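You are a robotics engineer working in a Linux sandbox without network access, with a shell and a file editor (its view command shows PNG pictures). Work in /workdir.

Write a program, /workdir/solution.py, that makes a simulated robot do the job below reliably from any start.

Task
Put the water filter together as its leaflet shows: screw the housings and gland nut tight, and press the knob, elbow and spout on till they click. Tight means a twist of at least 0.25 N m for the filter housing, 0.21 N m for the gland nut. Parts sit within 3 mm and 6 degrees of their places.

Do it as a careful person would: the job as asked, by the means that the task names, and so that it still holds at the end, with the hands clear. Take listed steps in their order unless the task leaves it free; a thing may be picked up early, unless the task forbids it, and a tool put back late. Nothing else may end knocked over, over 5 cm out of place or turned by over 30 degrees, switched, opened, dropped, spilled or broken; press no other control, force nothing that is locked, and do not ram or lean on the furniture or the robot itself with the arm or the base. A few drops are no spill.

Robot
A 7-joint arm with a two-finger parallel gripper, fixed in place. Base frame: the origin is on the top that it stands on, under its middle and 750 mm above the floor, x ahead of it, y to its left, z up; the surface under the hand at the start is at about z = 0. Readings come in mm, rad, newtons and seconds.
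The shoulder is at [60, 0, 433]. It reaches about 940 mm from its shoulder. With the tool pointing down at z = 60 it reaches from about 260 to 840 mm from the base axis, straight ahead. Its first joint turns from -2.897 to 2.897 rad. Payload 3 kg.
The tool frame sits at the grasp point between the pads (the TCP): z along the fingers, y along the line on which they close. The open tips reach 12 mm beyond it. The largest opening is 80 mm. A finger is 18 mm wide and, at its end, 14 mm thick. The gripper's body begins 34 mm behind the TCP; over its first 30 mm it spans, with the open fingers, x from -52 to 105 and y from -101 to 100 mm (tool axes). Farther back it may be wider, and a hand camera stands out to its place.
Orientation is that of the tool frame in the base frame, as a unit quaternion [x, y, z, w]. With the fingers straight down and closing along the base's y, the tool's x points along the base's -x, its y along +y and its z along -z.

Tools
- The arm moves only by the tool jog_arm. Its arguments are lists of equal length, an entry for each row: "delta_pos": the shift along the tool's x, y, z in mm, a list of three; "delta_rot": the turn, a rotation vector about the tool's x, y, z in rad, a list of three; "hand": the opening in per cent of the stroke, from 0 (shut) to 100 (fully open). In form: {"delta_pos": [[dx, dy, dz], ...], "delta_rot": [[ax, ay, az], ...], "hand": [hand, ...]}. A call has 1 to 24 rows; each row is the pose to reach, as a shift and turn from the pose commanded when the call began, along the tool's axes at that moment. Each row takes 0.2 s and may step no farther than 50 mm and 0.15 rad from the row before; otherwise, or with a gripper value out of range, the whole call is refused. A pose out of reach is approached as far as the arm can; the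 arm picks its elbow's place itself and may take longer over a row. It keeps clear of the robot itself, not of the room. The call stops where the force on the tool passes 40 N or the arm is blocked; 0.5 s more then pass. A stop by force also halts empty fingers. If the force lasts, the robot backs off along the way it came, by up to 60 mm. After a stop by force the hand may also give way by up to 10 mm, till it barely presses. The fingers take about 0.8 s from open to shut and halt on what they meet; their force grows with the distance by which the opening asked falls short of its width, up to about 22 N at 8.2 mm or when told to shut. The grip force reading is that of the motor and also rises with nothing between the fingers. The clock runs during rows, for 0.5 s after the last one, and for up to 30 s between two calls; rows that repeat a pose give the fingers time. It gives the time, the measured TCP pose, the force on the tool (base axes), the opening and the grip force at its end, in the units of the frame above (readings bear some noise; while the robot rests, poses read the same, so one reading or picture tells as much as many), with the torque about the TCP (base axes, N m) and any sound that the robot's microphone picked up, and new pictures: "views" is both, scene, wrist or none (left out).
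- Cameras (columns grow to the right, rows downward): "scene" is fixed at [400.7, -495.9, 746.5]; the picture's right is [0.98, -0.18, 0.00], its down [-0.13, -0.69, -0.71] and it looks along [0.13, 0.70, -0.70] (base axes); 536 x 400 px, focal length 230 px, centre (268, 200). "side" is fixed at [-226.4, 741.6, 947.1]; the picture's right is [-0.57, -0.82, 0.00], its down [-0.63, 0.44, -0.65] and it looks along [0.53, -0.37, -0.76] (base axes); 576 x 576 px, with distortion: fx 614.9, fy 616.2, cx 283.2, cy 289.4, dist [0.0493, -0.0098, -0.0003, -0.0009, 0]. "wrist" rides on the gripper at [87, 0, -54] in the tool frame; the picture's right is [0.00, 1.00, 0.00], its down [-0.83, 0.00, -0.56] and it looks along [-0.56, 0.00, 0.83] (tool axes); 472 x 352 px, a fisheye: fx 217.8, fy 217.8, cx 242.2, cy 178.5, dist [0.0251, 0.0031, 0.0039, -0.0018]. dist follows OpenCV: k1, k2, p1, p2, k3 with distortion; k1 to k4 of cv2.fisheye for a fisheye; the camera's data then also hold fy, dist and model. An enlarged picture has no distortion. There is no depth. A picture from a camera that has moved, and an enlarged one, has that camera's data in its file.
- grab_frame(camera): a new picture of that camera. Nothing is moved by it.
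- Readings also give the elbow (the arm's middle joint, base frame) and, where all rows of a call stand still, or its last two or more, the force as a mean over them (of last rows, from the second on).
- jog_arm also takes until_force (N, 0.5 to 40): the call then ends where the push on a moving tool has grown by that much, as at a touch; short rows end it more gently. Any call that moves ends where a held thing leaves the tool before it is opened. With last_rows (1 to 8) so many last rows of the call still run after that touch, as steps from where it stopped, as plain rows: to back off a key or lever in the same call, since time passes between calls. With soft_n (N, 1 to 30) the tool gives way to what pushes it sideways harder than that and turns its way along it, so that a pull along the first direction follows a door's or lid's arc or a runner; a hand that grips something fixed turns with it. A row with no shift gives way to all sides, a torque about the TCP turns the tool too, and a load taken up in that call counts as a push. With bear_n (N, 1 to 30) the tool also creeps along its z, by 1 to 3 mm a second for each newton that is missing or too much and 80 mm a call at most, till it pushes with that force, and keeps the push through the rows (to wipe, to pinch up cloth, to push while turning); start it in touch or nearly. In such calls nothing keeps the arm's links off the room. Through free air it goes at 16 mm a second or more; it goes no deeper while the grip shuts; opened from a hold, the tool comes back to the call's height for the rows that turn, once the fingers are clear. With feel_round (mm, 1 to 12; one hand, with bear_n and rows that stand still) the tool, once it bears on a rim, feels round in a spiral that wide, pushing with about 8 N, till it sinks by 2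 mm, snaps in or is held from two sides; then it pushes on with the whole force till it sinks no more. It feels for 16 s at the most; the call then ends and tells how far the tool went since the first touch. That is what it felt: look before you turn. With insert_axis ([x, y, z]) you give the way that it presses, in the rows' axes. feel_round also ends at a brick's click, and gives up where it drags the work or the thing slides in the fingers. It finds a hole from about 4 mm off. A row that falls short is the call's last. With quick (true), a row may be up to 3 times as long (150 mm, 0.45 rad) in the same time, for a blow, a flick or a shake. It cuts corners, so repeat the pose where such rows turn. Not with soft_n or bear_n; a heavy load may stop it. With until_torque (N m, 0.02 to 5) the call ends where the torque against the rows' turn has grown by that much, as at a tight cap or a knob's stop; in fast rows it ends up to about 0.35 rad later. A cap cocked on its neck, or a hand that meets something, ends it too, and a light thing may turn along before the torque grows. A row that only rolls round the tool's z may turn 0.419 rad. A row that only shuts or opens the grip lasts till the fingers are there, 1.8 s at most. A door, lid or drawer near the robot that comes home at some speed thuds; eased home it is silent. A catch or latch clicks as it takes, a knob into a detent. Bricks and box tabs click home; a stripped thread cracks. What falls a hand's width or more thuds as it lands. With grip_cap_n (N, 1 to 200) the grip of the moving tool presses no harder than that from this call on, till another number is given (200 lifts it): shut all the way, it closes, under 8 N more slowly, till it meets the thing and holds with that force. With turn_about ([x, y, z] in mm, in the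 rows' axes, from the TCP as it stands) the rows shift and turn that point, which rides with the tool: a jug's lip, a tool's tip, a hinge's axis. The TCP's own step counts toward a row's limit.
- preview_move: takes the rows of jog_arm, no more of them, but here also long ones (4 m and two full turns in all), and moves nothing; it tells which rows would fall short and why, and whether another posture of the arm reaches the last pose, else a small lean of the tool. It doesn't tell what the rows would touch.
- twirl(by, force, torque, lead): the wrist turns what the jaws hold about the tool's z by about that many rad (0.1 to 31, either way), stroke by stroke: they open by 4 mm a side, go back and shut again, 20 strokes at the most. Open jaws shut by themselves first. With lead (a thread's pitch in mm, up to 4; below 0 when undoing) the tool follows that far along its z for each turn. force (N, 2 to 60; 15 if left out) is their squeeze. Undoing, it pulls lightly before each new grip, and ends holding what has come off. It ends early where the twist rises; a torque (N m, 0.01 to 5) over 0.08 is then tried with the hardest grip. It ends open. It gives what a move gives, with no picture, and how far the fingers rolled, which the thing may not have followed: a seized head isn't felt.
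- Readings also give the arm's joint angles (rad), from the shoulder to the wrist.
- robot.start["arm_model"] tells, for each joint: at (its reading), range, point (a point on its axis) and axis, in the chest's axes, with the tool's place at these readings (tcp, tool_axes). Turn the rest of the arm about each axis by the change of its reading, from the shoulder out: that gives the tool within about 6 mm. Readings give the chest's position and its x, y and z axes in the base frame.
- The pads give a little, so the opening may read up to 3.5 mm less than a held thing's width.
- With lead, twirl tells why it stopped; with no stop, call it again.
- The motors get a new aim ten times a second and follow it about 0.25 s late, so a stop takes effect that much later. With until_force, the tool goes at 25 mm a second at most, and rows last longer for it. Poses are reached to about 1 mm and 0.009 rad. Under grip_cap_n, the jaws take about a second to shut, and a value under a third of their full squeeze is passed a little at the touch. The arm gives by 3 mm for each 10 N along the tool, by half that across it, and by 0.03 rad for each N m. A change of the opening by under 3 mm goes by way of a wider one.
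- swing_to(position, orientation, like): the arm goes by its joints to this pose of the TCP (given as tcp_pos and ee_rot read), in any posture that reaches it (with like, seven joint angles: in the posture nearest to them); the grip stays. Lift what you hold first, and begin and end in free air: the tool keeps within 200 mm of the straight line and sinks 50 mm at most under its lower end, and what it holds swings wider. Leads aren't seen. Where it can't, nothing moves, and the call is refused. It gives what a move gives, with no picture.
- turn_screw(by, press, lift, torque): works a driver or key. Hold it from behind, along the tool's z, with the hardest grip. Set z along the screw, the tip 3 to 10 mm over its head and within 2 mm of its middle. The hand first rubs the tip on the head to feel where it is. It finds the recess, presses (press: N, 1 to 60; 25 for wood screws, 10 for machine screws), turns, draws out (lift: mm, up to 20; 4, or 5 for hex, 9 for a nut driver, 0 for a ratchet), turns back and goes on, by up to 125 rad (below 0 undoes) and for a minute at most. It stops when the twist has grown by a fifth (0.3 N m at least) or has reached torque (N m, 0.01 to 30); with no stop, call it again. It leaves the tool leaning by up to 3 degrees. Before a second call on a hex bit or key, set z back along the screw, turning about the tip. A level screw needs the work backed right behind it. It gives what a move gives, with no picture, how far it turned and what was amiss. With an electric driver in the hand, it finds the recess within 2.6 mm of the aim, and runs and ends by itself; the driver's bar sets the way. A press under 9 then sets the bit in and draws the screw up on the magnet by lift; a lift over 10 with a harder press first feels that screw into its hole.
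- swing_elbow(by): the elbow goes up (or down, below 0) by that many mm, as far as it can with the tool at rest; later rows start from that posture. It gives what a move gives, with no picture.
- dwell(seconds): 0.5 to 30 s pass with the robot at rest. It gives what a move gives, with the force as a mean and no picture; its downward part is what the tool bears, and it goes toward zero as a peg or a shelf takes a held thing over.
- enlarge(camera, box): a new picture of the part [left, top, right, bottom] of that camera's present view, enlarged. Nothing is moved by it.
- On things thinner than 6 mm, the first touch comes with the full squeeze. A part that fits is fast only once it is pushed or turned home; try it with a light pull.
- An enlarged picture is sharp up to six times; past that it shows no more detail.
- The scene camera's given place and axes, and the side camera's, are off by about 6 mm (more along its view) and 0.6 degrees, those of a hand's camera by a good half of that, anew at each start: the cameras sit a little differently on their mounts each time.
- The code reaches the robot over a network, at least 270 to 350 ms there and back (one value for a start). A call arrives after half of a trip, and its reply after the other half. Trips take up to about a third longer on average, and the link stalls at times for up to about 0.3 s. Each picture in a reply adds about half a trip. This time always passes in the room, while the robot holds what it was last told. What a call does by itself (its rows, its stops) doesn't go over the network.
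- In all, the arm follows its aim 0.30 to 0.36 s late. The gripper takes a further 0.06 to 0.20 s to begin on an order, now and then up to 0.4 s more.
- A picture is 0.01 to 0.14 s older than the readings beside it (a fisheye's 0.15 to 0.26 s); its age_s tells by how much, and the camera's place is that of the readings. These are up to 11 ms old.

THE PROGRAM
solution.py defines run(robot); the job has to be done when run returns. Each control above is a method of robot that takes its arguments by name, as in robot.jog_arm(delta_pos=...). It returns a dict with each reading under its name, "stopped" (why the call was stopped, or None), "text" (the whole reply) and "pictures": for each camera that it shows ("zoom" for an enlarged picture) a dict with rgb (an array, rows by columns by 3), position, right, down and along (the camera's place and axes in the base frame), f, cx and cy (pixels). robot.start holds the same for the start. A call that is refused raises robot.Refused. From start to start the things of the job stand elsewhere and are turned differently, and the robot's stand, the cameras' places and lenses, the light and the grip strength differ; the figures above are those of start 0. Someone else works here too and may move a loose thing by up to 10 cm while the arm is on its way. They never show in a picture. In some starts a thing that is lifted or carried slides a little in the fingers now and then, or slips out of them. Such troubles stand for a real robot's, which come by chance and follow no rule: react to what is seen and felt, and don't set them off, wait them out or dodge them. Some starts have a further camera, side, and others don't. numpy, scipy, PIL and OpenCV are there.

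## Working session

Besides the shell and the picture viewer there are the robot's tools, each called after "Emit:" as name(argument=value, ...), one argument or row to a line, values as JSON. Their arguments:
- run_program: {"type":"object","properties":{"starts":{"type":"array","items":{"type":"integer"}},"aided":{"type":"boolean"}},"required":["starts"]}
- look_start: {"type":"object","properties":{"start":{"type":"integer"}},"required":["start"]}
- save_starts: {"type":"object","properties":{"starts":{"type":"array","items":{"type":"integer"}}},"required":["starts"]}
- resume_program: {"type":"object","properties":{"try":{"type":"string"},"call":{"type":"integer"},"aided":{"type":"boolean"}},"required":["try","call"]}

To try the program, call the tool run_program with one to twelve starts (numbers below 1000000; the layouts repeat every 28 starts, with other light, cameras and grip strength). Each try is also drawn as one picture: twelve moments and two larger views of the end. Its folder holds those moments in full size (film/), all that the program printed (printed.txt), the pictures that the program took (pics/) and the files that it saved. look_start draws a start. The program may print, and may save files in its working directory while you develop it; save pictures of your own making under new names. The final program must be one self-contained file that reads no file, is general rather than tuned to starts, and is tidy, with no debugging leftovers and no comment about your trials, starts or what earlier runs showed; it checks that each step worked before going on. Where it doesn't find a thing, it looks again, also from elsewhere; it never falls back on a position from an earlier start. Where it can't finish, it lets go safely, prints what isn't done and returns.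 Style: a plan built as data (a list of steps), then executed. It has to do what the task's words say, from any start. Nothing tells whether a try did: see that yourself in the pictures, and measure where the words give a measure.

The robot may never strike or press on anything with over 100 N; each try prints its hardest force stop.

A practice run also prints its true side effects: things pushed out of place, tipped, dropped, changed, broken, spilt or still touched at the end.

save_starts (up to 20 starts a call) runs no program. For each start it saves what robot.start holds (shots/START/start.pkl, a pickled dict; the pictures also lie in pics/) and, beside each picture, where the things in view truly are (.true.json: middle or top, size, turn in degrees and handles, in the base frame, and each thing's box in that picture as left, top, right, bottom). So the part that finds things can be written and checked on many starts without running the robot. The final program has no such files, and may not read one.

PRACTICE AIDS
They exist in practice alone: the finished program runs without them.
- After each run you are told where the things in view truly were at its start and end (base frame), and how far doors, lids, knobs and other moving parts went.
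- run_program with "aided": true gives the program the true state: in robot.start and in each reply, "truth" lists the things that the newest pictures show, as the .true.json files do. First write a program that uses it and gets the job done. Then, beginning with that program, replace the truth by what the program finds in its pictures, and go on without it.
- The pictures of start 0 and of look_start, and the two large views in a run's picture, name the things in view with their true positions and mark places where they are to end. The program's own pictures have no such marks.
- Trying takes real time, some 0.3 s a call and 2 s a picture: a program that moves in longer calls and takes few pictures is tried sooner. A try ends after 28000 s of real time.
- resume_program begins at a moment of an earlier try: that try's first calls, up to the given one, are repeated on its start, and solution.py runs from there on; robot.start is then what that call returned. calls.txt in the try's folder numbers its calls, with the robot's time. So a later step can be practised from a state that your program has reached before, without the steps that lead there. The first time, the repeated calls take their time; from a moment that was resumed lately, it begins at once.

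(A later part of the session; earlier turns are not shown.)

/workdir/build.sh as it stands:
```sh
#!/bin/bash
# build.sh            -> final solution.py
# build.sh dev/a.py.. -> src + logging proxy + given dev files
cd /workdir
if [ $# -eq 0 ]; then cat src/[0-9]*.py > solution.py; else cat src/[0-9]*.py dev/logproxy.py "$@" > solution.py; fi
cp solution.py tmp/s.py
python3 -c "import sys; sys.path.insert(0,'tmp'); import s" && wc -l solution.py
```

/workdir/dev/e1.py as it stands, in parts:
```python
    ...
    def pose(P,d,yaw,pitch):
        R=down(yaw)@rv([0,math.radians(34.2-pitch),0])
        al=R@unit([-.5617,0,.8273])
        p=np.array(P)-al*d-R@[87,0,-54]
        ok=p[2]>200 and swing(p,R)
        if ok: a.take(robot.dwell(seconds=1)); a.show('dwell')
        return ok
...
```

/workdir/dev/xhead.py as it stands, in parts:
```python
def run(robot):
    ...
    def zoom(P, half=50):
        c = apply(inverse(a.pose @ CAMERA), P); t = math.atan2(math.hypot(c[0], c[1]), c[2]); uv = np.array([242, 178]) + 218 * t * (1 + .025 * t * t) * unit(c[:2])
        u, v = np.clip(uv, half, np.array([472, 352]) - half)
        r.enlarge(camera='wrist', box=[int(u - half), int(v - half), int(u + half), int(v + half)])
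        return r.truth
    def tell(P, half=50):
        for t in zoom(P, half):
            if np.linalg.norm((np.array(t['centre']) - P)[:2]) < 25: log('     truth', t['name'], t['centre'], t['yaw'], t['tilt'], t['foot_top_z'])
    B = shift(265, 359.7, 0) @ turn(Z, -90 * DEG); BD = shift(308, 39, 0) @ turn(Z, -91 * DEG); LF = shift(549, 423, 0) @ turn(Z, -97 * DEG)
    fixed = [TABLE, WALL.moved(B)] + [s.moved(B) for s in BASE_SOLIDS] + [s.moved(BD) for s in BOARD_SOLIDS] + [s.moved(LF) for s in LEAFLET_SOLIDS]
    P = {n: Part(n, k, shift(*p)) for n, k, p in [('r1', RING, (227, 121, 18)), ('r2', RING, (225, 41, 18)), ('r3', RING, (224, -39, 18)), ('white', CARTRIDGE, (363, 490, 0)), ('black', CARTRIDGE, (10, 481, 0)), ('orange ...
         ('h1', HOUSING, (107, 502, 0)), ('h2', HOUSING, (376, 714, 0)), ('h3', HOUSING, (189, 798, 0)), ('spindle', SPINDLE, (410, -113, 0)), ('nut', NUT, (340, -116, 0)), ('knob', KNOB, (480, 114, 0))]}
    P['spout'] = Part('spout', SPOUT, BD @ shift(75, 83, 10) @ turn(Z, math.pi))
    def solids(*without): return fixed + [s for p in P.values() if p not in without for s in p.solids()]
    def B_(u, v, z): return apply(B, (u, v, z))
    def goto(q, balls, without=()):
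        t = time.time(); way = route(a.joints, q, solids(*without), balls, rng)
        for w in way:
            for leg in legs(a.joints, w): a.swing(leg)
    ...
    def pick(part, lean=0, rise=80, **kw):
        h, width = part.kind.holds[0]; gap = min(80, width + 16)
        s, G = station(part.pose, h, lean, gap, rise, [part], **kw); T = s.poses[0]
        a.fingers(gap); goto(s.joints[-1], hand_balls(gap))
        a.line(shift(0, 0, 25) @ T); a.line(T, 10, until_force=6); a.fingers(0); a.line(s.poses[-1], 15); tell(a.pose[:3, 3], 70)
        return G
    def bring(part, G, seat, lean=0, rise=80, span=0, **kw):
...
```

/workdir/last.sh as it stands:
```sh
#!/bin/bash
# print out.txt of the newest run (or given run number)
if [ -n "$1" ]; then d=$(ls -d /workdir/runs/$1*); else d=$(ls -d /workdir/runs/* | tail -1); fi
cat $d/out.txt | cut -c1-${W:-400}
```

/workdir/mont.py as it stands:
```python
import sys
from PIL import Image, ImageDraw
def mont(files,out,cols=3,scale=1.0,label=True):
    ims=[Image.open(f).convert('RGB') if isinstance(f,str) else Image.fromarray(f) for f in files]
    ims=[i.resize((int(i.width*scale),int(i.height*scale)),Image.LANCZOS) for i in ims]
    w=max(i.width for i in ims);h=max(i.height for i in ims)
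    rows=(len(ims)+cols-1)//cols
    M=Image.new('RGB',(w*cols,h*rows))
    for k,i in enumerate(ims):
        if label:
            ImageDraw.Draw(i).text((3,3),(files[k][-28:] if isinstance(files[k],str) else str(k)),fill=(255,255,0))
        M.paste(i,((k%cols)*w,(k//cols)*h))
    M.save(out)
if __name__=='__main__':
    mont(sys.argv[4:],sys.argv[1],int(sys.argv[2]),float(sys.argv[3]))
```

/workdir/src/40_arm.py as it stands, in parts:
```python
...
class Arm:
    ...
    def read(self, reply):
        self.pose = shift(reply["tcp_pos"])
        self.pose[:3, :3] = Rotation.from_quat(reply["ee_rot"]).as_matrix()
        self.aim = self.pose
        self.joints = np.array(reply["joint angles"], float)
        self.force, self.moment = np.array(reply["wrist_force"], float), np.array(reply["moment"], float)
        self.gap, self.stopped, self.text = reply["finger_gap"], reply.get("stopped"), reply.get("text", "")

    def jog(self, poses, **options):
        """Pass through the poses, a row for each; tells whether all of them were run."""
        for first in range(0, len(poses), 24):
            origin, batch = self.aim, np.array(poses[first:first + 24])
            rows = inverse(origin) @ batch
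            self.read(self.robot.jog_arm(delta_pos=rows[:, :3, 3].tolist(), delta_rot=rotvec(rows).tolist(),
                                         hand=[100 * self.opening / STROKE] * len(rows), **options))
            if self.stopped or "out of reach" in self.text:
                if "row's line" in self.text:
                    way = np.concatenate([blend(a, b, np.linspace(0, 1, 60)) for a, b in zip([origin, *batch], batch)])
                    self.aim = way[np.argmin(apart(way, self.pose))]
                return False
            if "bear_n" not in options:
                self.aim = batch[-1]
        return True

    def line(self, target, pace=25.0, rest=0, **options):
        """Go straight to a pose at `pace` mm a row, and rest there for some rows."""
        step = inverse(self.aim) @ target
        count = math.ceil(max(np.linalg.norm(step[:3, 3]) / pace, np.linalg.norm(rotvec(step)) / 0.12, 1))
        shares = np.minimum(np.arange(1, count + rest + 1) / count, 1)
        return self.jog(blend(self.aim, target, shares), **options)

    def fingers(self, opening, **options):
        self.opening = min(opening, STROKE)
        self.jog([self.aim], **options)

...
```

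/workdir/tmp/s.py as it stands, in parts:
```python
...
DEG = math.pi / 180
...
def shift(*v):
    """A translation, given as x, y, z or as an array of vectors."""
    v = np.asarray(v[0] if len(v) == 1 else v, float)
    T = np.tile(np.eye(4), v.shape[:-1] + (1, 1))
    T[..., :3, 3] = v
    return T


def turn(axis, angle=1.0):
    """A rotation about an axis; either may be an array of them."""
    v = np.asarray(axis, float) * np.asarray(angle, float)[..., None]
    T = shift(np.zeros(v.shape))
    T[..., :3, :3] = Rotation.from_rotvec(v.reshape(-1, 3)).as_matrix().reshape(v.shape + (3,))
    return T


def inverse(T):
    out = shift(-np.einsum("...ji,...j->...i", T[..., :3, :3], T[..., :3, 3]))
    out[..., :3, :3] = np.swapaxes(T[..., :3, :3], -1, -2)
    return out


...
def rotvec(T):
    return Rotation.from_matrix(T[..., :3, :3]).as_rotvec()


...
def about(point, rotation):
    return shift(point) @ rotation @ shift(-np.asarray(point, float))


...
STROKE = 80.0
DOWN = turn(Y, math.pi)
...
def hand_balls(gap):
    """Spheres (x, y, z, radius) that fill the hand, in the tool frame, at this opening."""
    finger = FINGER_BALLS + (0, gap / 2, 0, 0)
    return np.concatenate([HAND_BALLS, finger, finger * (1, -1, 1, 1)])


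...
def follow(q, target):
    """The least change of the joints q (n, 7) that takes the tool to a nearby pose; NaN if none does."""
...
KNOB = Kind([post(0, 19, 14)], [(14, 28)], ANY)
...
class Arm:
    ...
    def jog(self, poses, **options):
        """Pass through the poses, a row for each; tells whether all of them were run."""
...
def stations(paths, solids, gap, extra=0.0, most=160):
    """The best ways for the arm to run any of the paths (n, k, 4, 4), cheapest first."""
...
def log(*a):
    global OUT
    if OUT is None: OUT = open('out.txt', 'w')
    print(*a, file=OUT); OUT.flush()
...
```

```bash
cd /workdir && W=170 ./last.sh | grep -v "n=1 d=\|r=.*h=40.0 >\|swing" > tmp/o.txt; head -36 tmp/o.txt; echo ...; grep "gland nut" tmp/o.txt | tail -n +4; tail -7 tmp/o.txt
```

```text
SPINDLE
station 160 330 0.5 [-0.17  0.62 -0.08  2.49  0.4   0.32 -0.12] 0.09
  #4 jog_a n=3 d=-15.2,0,52.9 r=-0,-0,-0 h=23.0 > t348 p 410,-114,62.9 F -0.5,-0.5,-0.8 M 0.03,-0.02,0.01 g 22.9  
  #5 jog_a n=3 d=-6.9,0,24 r=-0,0,-0 h=23.0 until_force=6 > t349 p 409.9,-113.2,37.6 F -0.1,-0.4,-0.2 M -0.01,0.01,-0.02 g 22.9  
  #7 jog_a n=6 d=22.1,0,-76.9 r=-0,0,-0 h=0.0 > t353 p 410.1,-113.5,118.8 F 1,0.5,0.1 M 0.03,-0.02,-0.01 g 6.2  
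     truth valve spindle [410.0, -113.0, 103.0] -118.0 0 [81.0, 125.0]
station 140 300 2.9 [ 0.44  0.49  0.28  2.68 -2.6   0.34 -0.39] 0.05
carry [6.86 6.65 6.68 7.2  6.67 6.83 6.8  7.11] 21 2.4
  #9 jog_a n=21 d=311.1,202.6,55.9 r=-0.144,-0,0.503 h=0.0 > t361 p 239.1,220.4,150.4 F 1.1,-0.3,0 M -0.02,0.02,0.01 g 6.2  
  pred err [-0.   -0.    0.    0.   -0.02  0.    0.02] plan err [-0.45  0.01  0.44  0.   -0.05 -0.04  0.02]
  #10 jog_a n=3 d=-14.3,-0,50 r=-0,0,-0 h=0.0 > t363 p 240.3,220.7,99.1 F 0.3,-0.5,-0.8 M 0,-0.01,-0.02 g 6.2  
     truth valve spindle [240.0, 220.0, 83.0] -148.0 0 [61.0, 105.0]
  #12 jog_a n=11 d=-9.1,0,31.7 r=0,0,0 h=0.0 until_force=4 > t367 p 239,219.9,69.8 F 0.4,0.1,1.2 M -0.01,0.01,0.01 g 6.2 row 11: TOUCH 
     truth valve spindle [239.0, 220.0, 54.0] -148.0 0 [32.0, 76.0]
  #15 jog_a n=3 d=16.6,0,-57.9 r=-0,0,-0 h=22.0 > t370 p 238.7,220.9,130.7 F 0.3,-0.2,-0.3 M 0,-0.02,-0.04 g 22.3  
     truth valve spindle [239.0, 220.0, 54.0] -148.0 0 [32.0, 76.0]
NUT
station 160 270 2.9 [-0.36  0.68  0.02  2.54  1.42  0.32 -0.21] 0.12
  #20 jog_a n=3 d=-18.8,-0,51.7 r=-0,-0,-0 h=47.0 > t379 p 339.4,-115,39 F -0.4,0.4,-0.7 M 0.02,0.03,-0.01 g 47.0  
  #21 jog_a n=3 d=-8.6,0,23.5 r=0,0,-0 h=47.0 until_force=6 > t381 p 339.7,-115.7,15.6 F 0.1,-0.1,0.3 M 0.02,-0.04,0.02 g 47.0  
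  #23 jog_a n=6 d=27.4,0,-75.2 r=0,0,0 h=0.0 > t385 p 340,-116.3,95.8 F 0.1,0.1,0.4 M 0.03,0.01,-0.03 g 29.8  
     truth gland nut [340.0, -117.0, 87.0] -111.0 0 [80.0, 94.0]
station 25 915 8.5 [ 0.23  0.58  0.48  2.73 -2.4   0.59 -0.34] 0.09
carry [13.16 12.86   inf 13.25   inf   inf 13.18   inf] 53 5.5
  #25 jog_a n=24 d=117.1,165.7,-91.7 r=0.651,-0.442,-2.567 h=0.0 > t397 p 504.3,-37.2,220.4 F -0.1,0.4,-0.5 M 0,0,0 g 29.8  
  #26 jog_a n=24 d=-103.5,280.5,-27.8 r=0.332,-0.226,-2.222 h=0.0 > t403 p 314.2,187.1,167 F -0.1,-0.4,-0.1 M 0,0.04,-0.04 g 29.8  
  #27 jog_a n=5 d=-73.5,-45.8,8.7 r=0.089,0.02,-0.392 h=0.0 > t405 p 238.1,218.8,136.2 F -0.8,0.5,-0.1 M -0.01,0.01,0.01 g 29.4  
  pred err [-0.02  0.    0.02  0.    0.    0.   -0.01] plan err [ 0.36 -0.02 -0.3  -0.02 -0.1  -0.04  0.18]
  #28 jog_a n=2 d=-13.7,-0,37.6 r=-0,-0,-0 h=0.0 > t406 p 239.2,218.2,96 F 0,0.3,-1 M -0.01,-0.02,0 g 29.4  
     truth valve spindle [239.0, 220.0, 54.0] -148.0 0 [32.0, 76.0]
     truth gland nut [239.0, 218.0, 87.0] -162.0 0 [80.0, 94.0]
  #30 jog_a n=15 d=-15.4,0,42.3 r=-0,0,-0 h=0.0 until_force=4 > t410 p 239,219.8,59.1 F -0.2,-0.9,-1.5 M 0.02,0.02,0.01 g 29.4 row 14: TOUCH 
     truth valve spindle [239.0, 220.0, 54.0] -148.0 0 [32.0, 76.0]
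     truth gland nut [239.0, 220.0, 50.0] -162.0 0 [43.0, 57.0]
  #32 jog_a n=4 d=-0,0,0.1 r=-0.137,0,0.376 h=0.0 until_torque=0.1 > t413 p 239,219.7,59 F -0.4,-1,-3 M 0.02,0,-0.01 g 29.4  
     truth valve spindle [239.0, 220.0, 54.0] -148.0 0 [32.0, 76.0]
...
     truth gland nut [239.0, 220.0, 50.0] 175.0 0 [43.0, 57.0]
     truth gland nut [239.0, 219.0, 50.0] 83.0 0 [43.0, 57.0]
     truth gland nut [239.0, 219.0, 50.0] -8.0 0 [43.0, 57.0]
     truth gland nut [239.0, 219.0, 49.0] -100.0 0 [42.0, 56.0]
     truth gland nut [239.0, 219.0, 49.0] 169.0 0 [42.0, 56.0]
     truth gland nut [239.0, 219.0, 48.0] 78.0 0 [41.0, 55.0]
     truth gland nut [239.0, 219.0, 48.0] -12.0 0 [41.0, 55.0]
     truth gland nut [239.0, 219.0, 48.0] -102.0 0 [41.0, 55.0]
     truth gland nut [239.0, 219.0, 47.0] 167.0 0 [40.0, 54.0]
     truth gland nut [239.0, 219.0, 47.0] 76.0 0 [40.0, 54.0]
     truth gland nut [239.0, 219.0, 47.0] -17.0 0 [40.0, 54.0]
     truth gland nut [239.0, 219.0, 46.0] -108.0 0 [39.0, 53.0]
     truth gland nut [239.0, 219.0, 46.0] -175.0 0 [39.0, 53.0]
     truth valve spindle [239.0, 220.0, 54.0] -148.0 0 [32.0, 76.0]
     truth gland nut [239.0, 219.0, 46.0] -108.0 0 [39.0, 53.0]
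  #224 jog_a n=4 d=-0,0,0.1 r=-0.137,0,0.376 h=0.0 until_torque=0.1 > t719 p 241.1,219.6,55.1 F 1.7,-3.4,-1 M 0,0,0.07 g 29.5  
  #228 jog_a n=4 d=-0,0,0.1 r=-0.137,0,0.376 h=0.0 until_torque=0.1 > t726 p 240.7,219.5,55.9 F 0.6,-6.3,3.9 M -0.01,-0.03,0.04 g 29.1  
  #232 jog_a n=4 d=-0,0,0.1 r=-0.137,0,0.376 h=0.0 until_torque=0.1 > t733 p 241,219.6,54.5 F 1.1,-0.2,0.3 M -0.03,0,-0.18 g 30.0 row 4: the torque grew by the amount ask
     truth valve spindle [239.0, 219.0, 54.0] -148.0 0 [32.0, 76.0]
     truth gland nut [239.0, 219.0, 46.0] -175.0 0 [39.0, 53.0]
```

```bash
cd /workdir
python3 - <<'E'
s=open('/workdir/src/40_arm.py').read()
s=s.replace('''            rows = inverse(origin) @ batch
            self.read(self.robot.jog_arm(delta_pos=rows[:, :3, 3].tolist(), delta_rot=rotvec(rows).tolist(),
                                         hand=[100 * self.opening / STROKE] * len(rows), **options))
''','''            rows = inverse(origin) @ batch
            shifts, turns = rows[:, :3, 3].round(1), rotvec(rows).round(3)
            batch = origin @ shift(shifts) @ turn(turns)
            self.read(self.robot.jog_arm(delta_pos=shifts.tolist(), delta_rot=turns.tolist(),
                                         hand=[100 * self.opening / STROKE] * len(rows), **options))
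''')
open('/workdir/src/40_arm.py','w').write(s)
E
cat > dev/x1.py <<'E'
SCRIPT = '''
P['r1'].pose = B @ shift(64, 0, 32); P['orange'].pose = B @ shift(64, 0, 48); P['h1'].pose = B @ shift(64, 0, 36)
P['spindle'].pose = B @ shift(140, -26, 32); P['nut'].pose = B @ shift(140, -26, 39)
V = B_(140, -26, 50); a.opening = 0
a.fingers(40); T = a.pose.copy(); T[:3, 3] = (239, 219.4, 54.5); T = about(V, turn(Z, .35)) @ T; a.line(T); a.fingers(0)
for k in range(1, 14):
    a.line(about(V, turn(Z, -.03 * k)) @ T, rest=3)
    if a.moment[2] < -.33: break
a.fingers(40); tell(V); a.line(up(70, a.aim)); tell(V, 30)
log('KNOB')
KNOB.holds[0] = (16, 28)
T = bring(P['knob'], pick(P['knob'], 16), B @ shift(140, -26, 58), 16, 80)
a.line(up(28, T)); tell(V + 30 * Z, 70)
a.line(up(-5, T), 3, until_force=4); tell(V + 20 * Z, 60)
for f in (6, 8, 8, 8):
    a.line(up(-8, a.aim), 1, until_force=f); tell(V + 20 * Z, 60)
    if 'click' in a.text: break
a.line(up(3, a.aim), 1, until_force=8, rest=2)
a.fingers(40); a.line(up(60, a.aim)); tell(V + 20 * Z, 30)
log('SPOUT')
O = B_(140, 30, 50)
T = bring(P['spout'], pick(P['spout'], 0, 60, yaws=[0]), B @ shift(140, 30, 34) @ turn(Z, -math.pi / 2), 0, 70, yaws=[0])
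a.line(up(28, T)); tell(O, 40)
a.line(up(-5, T), 3, until_force=4); tell(O + 50 * Z, 100)
for f in (6, 8, 8, 8):
    a.line(up(-8, a.aim), 1, until_force=f); tell(O + 50 * Z, 100)
    if 'click' in a.text: break
T = a.aim
a.line(about(O, turn(Z, .1)) @ T, rest=3); tell(O + 50 * Z, 100); a.line(T, rest=3)
a.line(up(3, a.aim), 1, until_force=8, rest=2)
a.fingers(30); a.line(up(50, a.aim)); tell(O + 50 * Z, 100)
S = stations((shift(257, -126, 80) @ turn(Z, np.arange(24) * 15 * DEG) @ DOWN)[:, None], solids(), 30)
goto(S[0].joints[0], hand_balls(30)); tell(np.array([257, -126, 8]), 50)
pickle.dump(a.pose, open('pose.pkl', 'wb'))
'''
E
sed -i 's/< 25: log(/< 40: log(/; s/B = shift(265, 359.7, 0)/B = shift(265, 359.4, 0)/' dev/xhead.py; ./build.sh dev/xhead.py dev/x1.py; tail -2 runs/021_start12/calls.txt
```

```text
665 solution.py
360 733.1 s jog_arm
361 733.5 s enlarge
```

Emit:
resume_program(
  try="021_start12",
  call=360,
  aided=true,
)

```text
start 12: the program ran to its end; ended at 849 s after 78 calls; force stops 0; side effects: none; picture: runs/022_start12/film.png
truly, at the start (base frame, mm): seal ring middle [227.0, 121.0, 20.0], turned -91.0 degrees; white cartridge middle [363.0, 490.0, 43.0], turned 5.0 degrees; seal ring middle [225.0, 41.0, 20.0], turned -91.0 degrees; black cartridge middle [10.0, 481.0, 43.0], turned 140.0 degrees; seal ring middle [224.0, -39.0, 20.0], turned -91.0 degrees; orange cartridge middle [163.0, 708.0, 43.0], turned 89.0 degrees; valve spindle middle [410.0, -113.0, 22.0], turned -118.0 degrees; filter housing middle [189.0, 798.0, 60.0], turned 76.0 degrees; filter housing middle [376.0, 714.0, 60.0], turned -127.0 degrees; filter housing middle [107.0, 502.0, 60.0], turned -71.0 degrees; gland nut middle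 [340.0, -116.0, 7.0], turned -111.0 degrees; valve knob middle [480.0, 114.0, 10.0], turned -85.0 degrees; swivel spout middle [389.0, -4.0, 86.0], turned 179.0 degrees; inlet elbow middle [257.0, -126.0, 8.0], turned -95.0 degrees; filter parts board middle [308.0, 39.0, 22.0], turned -91.0 degrees; water filter leaflet middle [549.0, 423.0, 133.0], turned -97.0 degrees
truly, at the end (base frame, mm): seal ring middle [264.0, 295.0, 34.0], turned -167.0 degrees; white cartridge middle [363.0, 490.0, 43.0], turned 5.0 degrees; seal ring middle [225.0, 41.0, 20.0], turned -91.0 degrees; black cartridge middle [10.0, 481.0, 43.0], turned 140.0 degrees; seal ring middle [224.0, -39.0, 20.0], turned -91.0 degrees; orange cartridge middle [264.0, 295.0, 91.0], turned 29.0 degrees; filter housing middle [189.0, 798.0, 60.0], turned 76.0 degrees; filter housing middle [376.0, 714.0, 60.0], turned -127.0 degrees; filter housing middle [264.0, 295.0, 96.0], turned 178.0 degrees; valve knob middle [238.0, 219.0, 74.0], turned -85.0 degrees; swivel spout middle [258.0, 219.0, 107.0], turned -90.0 degrees; inlet elbow middle [257.0, -126.0, 8.0], turned -95.0 degrees; filter parts board middle [308.0, 39.0, 22.0], turned -91.0 degrees
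```

```bash
cd /workdir && W=210 ./last.sh | grep -v "n=1 d=0,0,0\|swing\|valve spindle" | sed 's/r=-\?0,-\?0,-\?0 //; s/jog_a //' | awk '/KNOB/{k=1} !(k && /gland nut/)' | awk '/SPOUT/{k=1} !(k && /knob/)' | head -90
```

```text
  #2 n=3 d=-2,-0.5,-1 r=0.121,-0.001,-0.328 h=40.0 > t726 p 239.3,219.3,54.5 F 0,-0.6,-0.1 M 0.02,0.02,0.05 g 39.6  
  #4 n=4 d=-0,-0,0 r=-0.01,-0,0.028 h=0.0 > t729 p 239.3,219.4,54.5 F -0.6,-1.3,0.3 M 0,0.04,0.1 g 30.0  
  #5 n=4 d=-0,-0,0 r=-0.011,-0,0.028 h=0.0 > t731 p 239.4,219.4,54.4 F 0.7,-0.8,-0.6 M -0.09,-0.1,0.16 g 30.0  
  #6 n=4 d=-0,-0,0 r=-0.01,0,0.028 h=0.0 > t733 p 239.4,219.4,54.4 F 0.2,0.8,0.6 M 0.03,0.04,0.24 g 30.0  
  #7 n=4 d=-0,-0,0 r=-0.011,0,0.028 h=0.0 > t734 p 239.5,219.4,54.4 F 2,-1.5,-0.2 M -0.06,-0.06,0.08 g 30.0  
  #8 n=4 d=-0,-0,0 r=-0.01,0,0.028 h=0.0 > t736 p 239.1,219.2,54.4 F 2.7,-2.7,1.3 M 0.02,0.02,0.14 g 30.3  
  #9 n=4 d=-0,-0,0 r=-0.01,0,0.028 h=0.0 > t738 p 239.1,219.2,54.4 F 0.1,-0.7,-0.1 M -0.03,0.01,0.13 g 30.1  
  #10 n=4 d=-0,-0,0 r=-0.011,0,0.029 h=0.0 > t740 p 239.3,219.2,54.4 F 1.4,-0.6,-0.5 M -0.05,0.01,0.11 g 30.0  
  #11 n=4 d=-0,-0,0 r=-0.01,0.001,0.028 h=0.0 > t742 p 238.9,219.1,54.4 F 3.2,-0.6,0.2 M 0.07,0.03,0.07 g 29.6  
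  #12 n=4 d=-0,-0,0 r=-0.01,-0,0.028 h=0.0 > t743 p 238.6,219.1,54.6 F 1,-4.1,0.6 M 0.06,0,0.07 g 29.4  
  #13 n=4 d=-0,-0,0 r=-0.011,-0,0.028 h=0.0 > t745 p 238.8,219.1,54.6 F 0.1,0.6,2 M 0.01,-0.06,0.17 g 29.3  
  #14 n=4 d=-0,-0,0 r=-0.01,-0,0.028 h=0.0 > t747 p 238.5,219.1,54.6 F -1.3,-2.1,-0.4 M -0.17,-0.11,0.14 g 29.3  
  #15 n=4 d=-0,-0,0 r=-0.01,-0,0.028 h=0.0 > t749 p 238.7,219.1,54.6 F 0,-4.9,0.1 M -0.04,-0.13,0.24 g 29.3  
  #16 n=4 d=-0,-0,0 r=-0.011,0,0.029 h=0.0 > t751 p 238.8,219.2,54.7 F -1.1,-0.7,2.2 M 0.06,-0.02,0.3 g 29.3  
     truth gland nut [239.0, 219.0, 46.0] 177.0 0 [39.0, 53.0]
  #19 n=3 d=24.2,-0.3,-65.7 h=40.0 > t755 p 237.9,219.8,125.4 F -0.5,0.1,-0.2 M 0.01,0.02,-0.04 g 40.5  
     truth gland nut [239.0, 219.0, 46.0] 177.0 0 [39.0, 53.0]
KNOB
station 160 210 2.7 [-0.13  0.84  0.22  2.11 -2.64  0.05 -1.03] 0.1
  #21 n=1 d=0,-0,0 h=44.0 > t757 p 238.1,219.8,125.1 F 0,-0.2,-1 M -0.01,0.01,0 g 44.4  
  #25 n=3 d=-15.2,-0,52.9 h=44.0 > t764 p 480.1,113.5,41.4 F 0.2,-0.2,-0.1 M 0.01,0,-0.01 g 44.4  
  #26 n=3 d=-6.9,0,24 h=44.0 until_force=6 > t766 p 479.7,112.9,16.5 F 0.3,-0.7,-0.3 M -0.02,0,-0.04 g 44.4  
  #28 n=6 d=22.1,-0,-76.9 h=0.0 > t770 p 480.8,113.8,96 F -0.6,-0.3,-0.1 M -0.02,-0.02,-0.01 g 26.1  
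     truth valve knob [481.0, 114.0, 89.0] -85.0 0 [80.0, 99.0]
station 160 30 2.3 [-0.02  0.69  0.42  2.54 -2.5  -0.01 -2.41] 0.06
carry [4.71 4.35 4.71  inf 4.53  inf  inf 4.3 ] 12 2.8
  #30 n=12 d=-134,-211.8,-98.8 h=0.0 > t776 p 239.1,220.3,153.6 F -0.4,0.1,0.6 M -0.05,0.01,0.02 g 26.4  
  pred err [-0.    0.    0.   -0.    0.01  0.   -0.01] plan err [-0.44  0.01  0.39  0.03  0.11  0.05 -0.17]
  #31 n=3 d=-14.3,0,50 h=0.0 > t778 p 238.7,220.3,101.5 F 0.2,-1.2,0.3 M 0.01,0.03,-0.05 g 26.4  
     truth valve knob [239.0, 221.0, 95.0] -85.0 0 [85.0, 105.0]
  #33 n=12 d=-9.1,0,31.8 h=0.0 until_force=4 > t780 p 238.9,219.4,91.6 F -0.2,-1.5,0.4 M -0.03,0.02,0 g 26.4 row 6: TOUCH 
     truth valve knob [239.0, 220.0, 85.0] -85.0 0 [75.0, 94.0]
  #35 n=8 d=-2.2,0,7.7 h=0.0 until_force=6 > t784 p 238.3,219.2,84.6 F -1.5,-2.1,0.7 M -0.03,-0.01,-0.03 g 26.4  
     truth valve knob [239.0, 219.0, 78.0] -85.0 0 [68.0, 87.0]
  #37 n=9 d=-2.2,0,7.7 h=0.0 until_force=8 > t786 p 238.7,219.2,80.4 F -0.8,-0.5,-0.7 M 0.01,0.03,0 g 26.4 row 7: TOUCH 
     truth valve knob [239.0, 219.0, 73.0] -85.0 0 [64.0, 83.0]
  #39 n=8 d=-2.2,0,7.7 h=0.0 until_force=8 > t788 p 238.5,218.8,80 F -2.6,-1,0.4 M 0.01,-0.02,-0.03 g 26.4 row 5: TOUCH 
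     truth valve knob [239.0, 219.0, 73.0] -85.0 0 [64.0, 83.0]
  #41 n=9 d=-2.2,0,7.7 h=0.0 until_force=8 > t791 p 238.5,218.8,80 F 0.3,-0.1,1.2 M -0.01,-0.01,0.02 g 26.4 row 4: TOUCH 
     truth valve knob [239.0, 219.0, 73.0] -85.0 0 [64.0, 83.0]
  #43 n=6 d=0.8,-0,-2.9 h=0.0 until_force=8 > t793 p 238.9,218.5,81.3 F -0.9,0.2,2.3 M 0,0.01,-0.03 g 26.4 row 5: TOUCH ['heard: pop']
  #45 n=3 d=16.5,-0,-57.7 h=40.0 > t796 p 237.8,218.3,140.2 F 0.2,0.6,-0.4 M 0.02,0,0 g 40.2  
     truth valve knob [239.0, 219.0, 74.0] -85.0 0 [65.0, 84.0]
SPOUT
station 56 0 2.1 [-0.09  0.22 -0.01  2.89  0.05  0.03 -1.7 ] 0.02
  #51 n=2 d=0,0,35 h=26.0 > t807 p 388.6,-36.9,159.7 F 0.2,-0.1,-0.6 M -0.02,0.03,0.01 g 26.3  
  #52 n=3 d=0,0,25 h=26.0 until_force=6 > t809 p 389.4,-37.3,134.6 F 0.2,0.5,0.4 M -0.02,0.03,0.01 g 26.3  
  #54 n=5 d=-0,0,-60 h=0.0 > t812 p 388.8,-36.5,194.6 F 1,0.6,0.4 M 0.01,-0.02,0.01 g 9.2  
     truth swivel spout [389.0, -4.0, 146.0] 180.0 1 [69.0, 223.0]
station 30 0 2.7 [ 0.7   0.1   0.04  2.94 -0.04  0.1  -2.36] 0.02
carry [4.96 4.96 4.96 4.96 4.95 4.96 4.95 4.95] 17 0.2
  #56 n=17 d=-255.1,99.1,-34 r=0,0,-1.588 h=0.0 > t818 p 294.8,219.5,229 F 0.4,-0.3,-0.9 M 0,-0.05,0 g 9.2  
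  pred err [ 0.02 -0.   -0.02  0.   -0.01 -0.01  0.01] plan err [-0.56  0.01  0.67  0.01  0.39 -0.02 -0.26]
  #57 n=2 d=-0,-0,42 h=0.0 > t819 p 294,219.1,185.7 F -0.9,0.9,0.4 M 0.01,0,-0.01 g 9.2  
     truth swivel spout [261.0, 219.0, 137.0] -90.0 1 [60.0, 214.0]
  #59 n=12 d=-0,-0,33 h=0.0 until_force=4 > t822 p 295.4,219.8,174.4 F -0.3,-0.9,0.5 M 0,-0.01,0.01 g 9.2 row 7: TOUCH 
     truth swivel spout [263.0, 219.0, 125.0] -90.0 1 [48.0, 203.0]
  #61 n=8 d=-0,0,8 h=0.0 until_force=6 > t825 p 294.9,219.7,166.1 F -0.6,-0.8,0.1 M 0.01,0.04,0 g 9.2  
     truth swivel spout [262.0, 219.0, 117.0] -90.0 1 [40.0, 194.0]
  #63 n=8 d=-0,0,8 h=0.0 until_force=8 > t828 p 294.5,219.5,158.9 F 0.3,0.6,-0.2 M -0.01,-0.02,0 g 9.2  
     truth swivel spout [262.0, 219.0, 110.0] -90.0 1 [33.0, 187.0]
  #65 n=8 d=-0,0,8 h=0.0 until_force=8 > t830 p 296.5,219.1,156.5 F 3.9,-0.9,-5.7 M 0.04,0.07,0.01 g 9.2 row 4: TOUCH ['heard: snap']
     truth swivel spout [263.0, 219.0, 109.0] -90.0 0 [32.0, 185.0]
  #67 n=8 d=-0,0,8 h=0.0 until_force=8 > t832 p 296.5,219.1,156.5 F 3.6,-0.5,0.2 M 0.04,-0.02,0.02 g 9.2 row 4: TOUCH 
     truth swivel spout [263.0, 219.0, 109.0] -90.0 0 [32.0, 185.0]
  #69 n=4 d=0,-0,0 r=0,-0,-0.1 h=0.0 > t835 p 296.3,219.3,156.5 F 3.3,1.3,-4.2 M -0.23,0.05,-0.11 g 9.2  
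     truth swivel spout [263.0, 219.0, 109.0] -90.0 0 [32.0, 185.0]
  #71 n=4 d=0,0,0 r=-0,-0,0.1 h=0.0 > t837 p 295.7,219.1,156.5 F 2.3,-1.4,0.1 M 0,-0.02,0.12 g 9.2  
  #72 n=5 d=0,-0,-3 h=0.0 until_force=8 > t839 p 295.5,219.2,157.2 F -0.9,-1.7,2.1 M -0.08,0.03,-0.01 g 9.2 row 4: TOUCH ['heard: pop']
  #73 n=1 d=0,-0,0 h=30.0 > t840 p 295.3,219.2,156.4 F 0,-0.1,-0.2 M 0.02,-0.02,-0.01 g 30.4  
  #74 n=2 d=0,-0,-50 h=30.0 > t842 p 295.3,221.5,208.3 F -0.1,-0.5,0.3 M -0.01,0,0.02 g 30.4  
     truth swivel spout [258.0, 219.0, 107.0] -90.0 3 [28.0, 185.0]
     truth inlet elbow [257.0, -126.0, 8.0] -95.0 90 [-1.0, 16.0]
```

```bash
cd /workdir
python3 - <<'E'
s=open('/workdir/dev/logproxy.py').read()
s=s.replace("            return r\n        return call","            elif 'heard' in r.get('text', ''): log('  pic', [l for l in r['text'].split('\\n') if 'heard' in l])\n            return r\n        return call")
open('/workdir/dev/logproxy.py','w').write(s)
E
cat > dev/x1.py <<'E'
SCRIPT = '''
V = B_(140, -26, 50); a.opening = 0
a.fingers(40); T = a.pose.copy(); T[:3, 3] = (239, 219.4, 53.5); T = about(V, turn(Z, .35)) @ T
for tq, step in ((.2, .02), (.25, .02), (.25, .02), (.3, .02), (.3, .02), (.35, .02), (.35, .05), (.45, .05), (.6, .05), (.6, .1), (1.0, .1), (1.0, .1), (1.0, .14)):
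    a.line(T); a.fingers(0)
    a.jog(about(V, turn(Z, -np.arange(step, .421, step))) @ T, until_torque=tq); log('   hand turned', round(rotvec(a.pose @ inverse(T))[2] / DEG, 1))
    a.fingers(40); tell(V, 40)
'''
E
./build.sh dev/xhead.py dev/x1.py
```

```text
639 solution.py
```

Emit:
resume_program(
  try="021_start12",
  call=360,
  aided=true,
)

```text
start 12: the program ran to its end; ended at 826 s after 66 calls; force stops 0; side effects: none; picture: runs/023_start12/film.png
truly, at the start (base frame, mm): seal ring middle [227.0, 121.0, 20.0], turned -91.0 degrees; white cartridge middle [363.0, 490.0, 43.0], turned 5.0 degrees; seal ring middle [225.0, 41.0, 20.0], turned -91.0 degrees; black cartridge middle [10.0, 481.0, 43.0], turned 140.0 degrees; seal ring middle [224.0, -39.0, 20.0], turned -91.0 degrees; orange cartridge middle [163.0, 708.0, 43.0], turned 89.0 degrees; valve spindle middle [410.0, -113.0, 22.0], turned -118.0 degrees; filter housing middle [189.0, 798.0, 60.0], turned 76.0 degrees; filter housing middle [376.0, 714.0, 60.0], turned -127.0 degrees; filter housing middle [107.0, 502.0, 60.0], turned -71.0 degrees; gland nut middle [340.0, -116.0, 7.0], turned -111.0 degrees; valve knob middle [480.0, 114.0, 10.0], turned -85.0 degrees; swivel spout middle [389.0, -4.0, 86.0], turned 179.0 degrees; inlet elbow middle [257.0, -126.0, 8.0], turned -95.0 degrees; filter parts board middle [308.0, 39.0, 22.0], turned -91.0 degrees; water filter leaflet middle [549.0, 423.0, 133.0], turned -97.0 degrees
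truly, at the end (base frame, mm): seal ring middle [265.0, 295.0, 34.0], turned -167.0 degrees; white cartridge middle [363.0, 490.0, 43.0], turned 5.0 degrees; seal ring middle [225.0, 41.0, 20.0], turned -91.0 degrees; black cartridge middle [10.0, 481.0, 43.0], turned 140.0 degrees; seal ring middle [224.0, -39.0, 20.0], turned -91.0 degrees; orange cartridge middle [265.0, 295.0, 91.0], turned 29.0 degrees; valve spindle middle [239.0, 219.0, 54.0], turned -150.0 degrees; filter housing middle [189.0, 798.0, 60.0], turned 76.0 degrees; filter housing middle [376.0, 714.0, 60.0], turned -127.0 degrees; filter housing middle [265.0, 295.0, 96.0], turned 179.0 degrees; gland nut middle [239.0, 219.0, 46.0], turned 174.0 degrees; valve knob middle [480.0, 114.0, 10.0], turned -85.0 degrees; swivel spout middle [389.0, -4.0, 86.0], turned 179.0 degrees; inlet elbow middle [257.0, -126.0, 8.0], turned -95.0 degrees; filter base middle [265.0, 359.0, 32.0], turned -90.0 degrees; filter parts board middle [308.0, 39.0, 22.0], turned -91.0 degrees
```

```bash
cd /workdir && W=250 ./last.sh | grep "until_t\|hand turned\|gland\|heard" | sed 's/d=.*h=0.0//; s/jog_a //; s/truth gland nut//' | paste - - - | cut -c1-230; D=$(ls -d runs/* | tail -1); python3 mont.py tmp/a.png 3 1 $(ls $D/pics/*zoom.png | tail -1) $(ls runs/022_start12/pics/*zoom.png | sed -n '2p;$p')
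```

```text
  #4 n=21  until_torque=0.2 > t729 p 239.1,219.2,53.5 F -1.2,0.6,0.3 M 0,0.01,-0.16 g 30.2 row 3: the torque grew by the amount asked; the commanded pose is now the measured one 	   hand turned -0.6	      [239.0, 219.0, 46.0] -177
  #9 n=21  until_torque=0.25 > t735 p 239.1,219.2,53.4 F 0.9,0.3,-0.4 M -0.07,-0.03,-0.25 g 29.8 row 3: the torque grew by the amount asked; the commanded pose is now the measured one 	   hand turned -0.7	      [239.0, 219.0, 46.0
  #14 n=21  until_torque=0.25 > t745 p 238.6,218.9,53.4 F 0.4,0.4,0.9 M -0.15,0.04,-0.29 g 29.1 row 18: the torque grew by the amount asked; the commanded pose is now the measured one 	   hand turned -17.8	      [239.0, 219.0, 46.
  #19 n=21  until_torque=0.3 > t751 p 238.9,219,53.7 F -0.4,0.2,0.6 M -0.01,-0.07,-0.23 g 30.1 row 3: the torque grew by the amount asked; the commanded pose is now the measured one 	   hand turned -0.7	      [239.0, 219.0, 46.0] 
  #24 n=21  until_torque=0.3 > t757 p 239,219.2,53.6 F -1.1,-0.6,0.8 M -0.05,0,-0.24 g 30.3 row 3: the torque grew by the amount asked; the commanded pose is now the measured one 	   hand turned -0.4	      [239.0, 219.0, 46.0] 180
  #29 n=21  until_torque=0.35 > t768 p 239.4,219.3,53.5 F -0.3,-0.9,0.5 M -0.08,-0.03,-0.06 g 29.4 row 19: the torque grew by the amount asked; the commanded pose is now the measured one 	   hand turned -19.8	      [239.0, 219.0, 
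  #34 n=8  until_torque=0.35 > t776 p 239,219,53.6 F 0.5,-1,1.3 M -0.05,-0.18,-0.21 g 29.5 row 8: the torque grew by the amount asked; the commanded pose is now the measured one 	   hand turned -21.5	      [239.0, 219.0, 46.0] 177
  #39 n=8  until_torque=0.45 > t784 p 238.9,218.9,53.7 F -0.4,-0.7,0.5 M 0.06,0.01,0.39 g 29.3  	   hand turned -21.5	      [239.0, 219.0, 46.0] 176.0 0 [39.0, 53.0]
  #44 n=8  until_torque=0.6 > t793 p 239.2,218.9,53.1 F 3.2,-0.7,1.2 M 0,0.02,0.36 g 29.4  	   hand turned -21.7	      [239.0, 219.0, 46.0] 175.0 0 [39.0, 53.0]
  #49 n=4  until_torque=0.6 > t801 p 239.2,218.8,53.4 F 0,-1.8,5.2 M -0.03,0.07,0.25 g 29.5  	   hand turned -21.9	      [239.0, 219.0, 46.0] 175.0 0 [39.0, 53.0]
  #54 n=4  until_torque=1.0 > t809 p 240,219,53.3 F 1.4,-1.7,0.6 M 0.04,0.02,0.13 g 29.6  	   hand turned -21.8	      [239.0, 219.0, 46.0] 174.0 0 [39.0, 53.0]
  #59 n=4  until_torque=1.0 > t817 p 238.6,218.8,53.9 F -1.3,0.3,1.3 M -0.12,-0.07,0.05 g 29.5  	   hand turned -22.2	      [239.0, 219.0, 46.0] 174.0 0 [39.0, 53.0]
  #64 n=3  until_torque=1.0 > t823 p 238.5,218.9,53.8 F 1.7,-1.8,0.8 M 0.05,0.11,0.15 g 29.3  	   hand turned -23.1	      [239.0, 219.0, 46.0] 174.0 0 [39.0, 53.0]
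```

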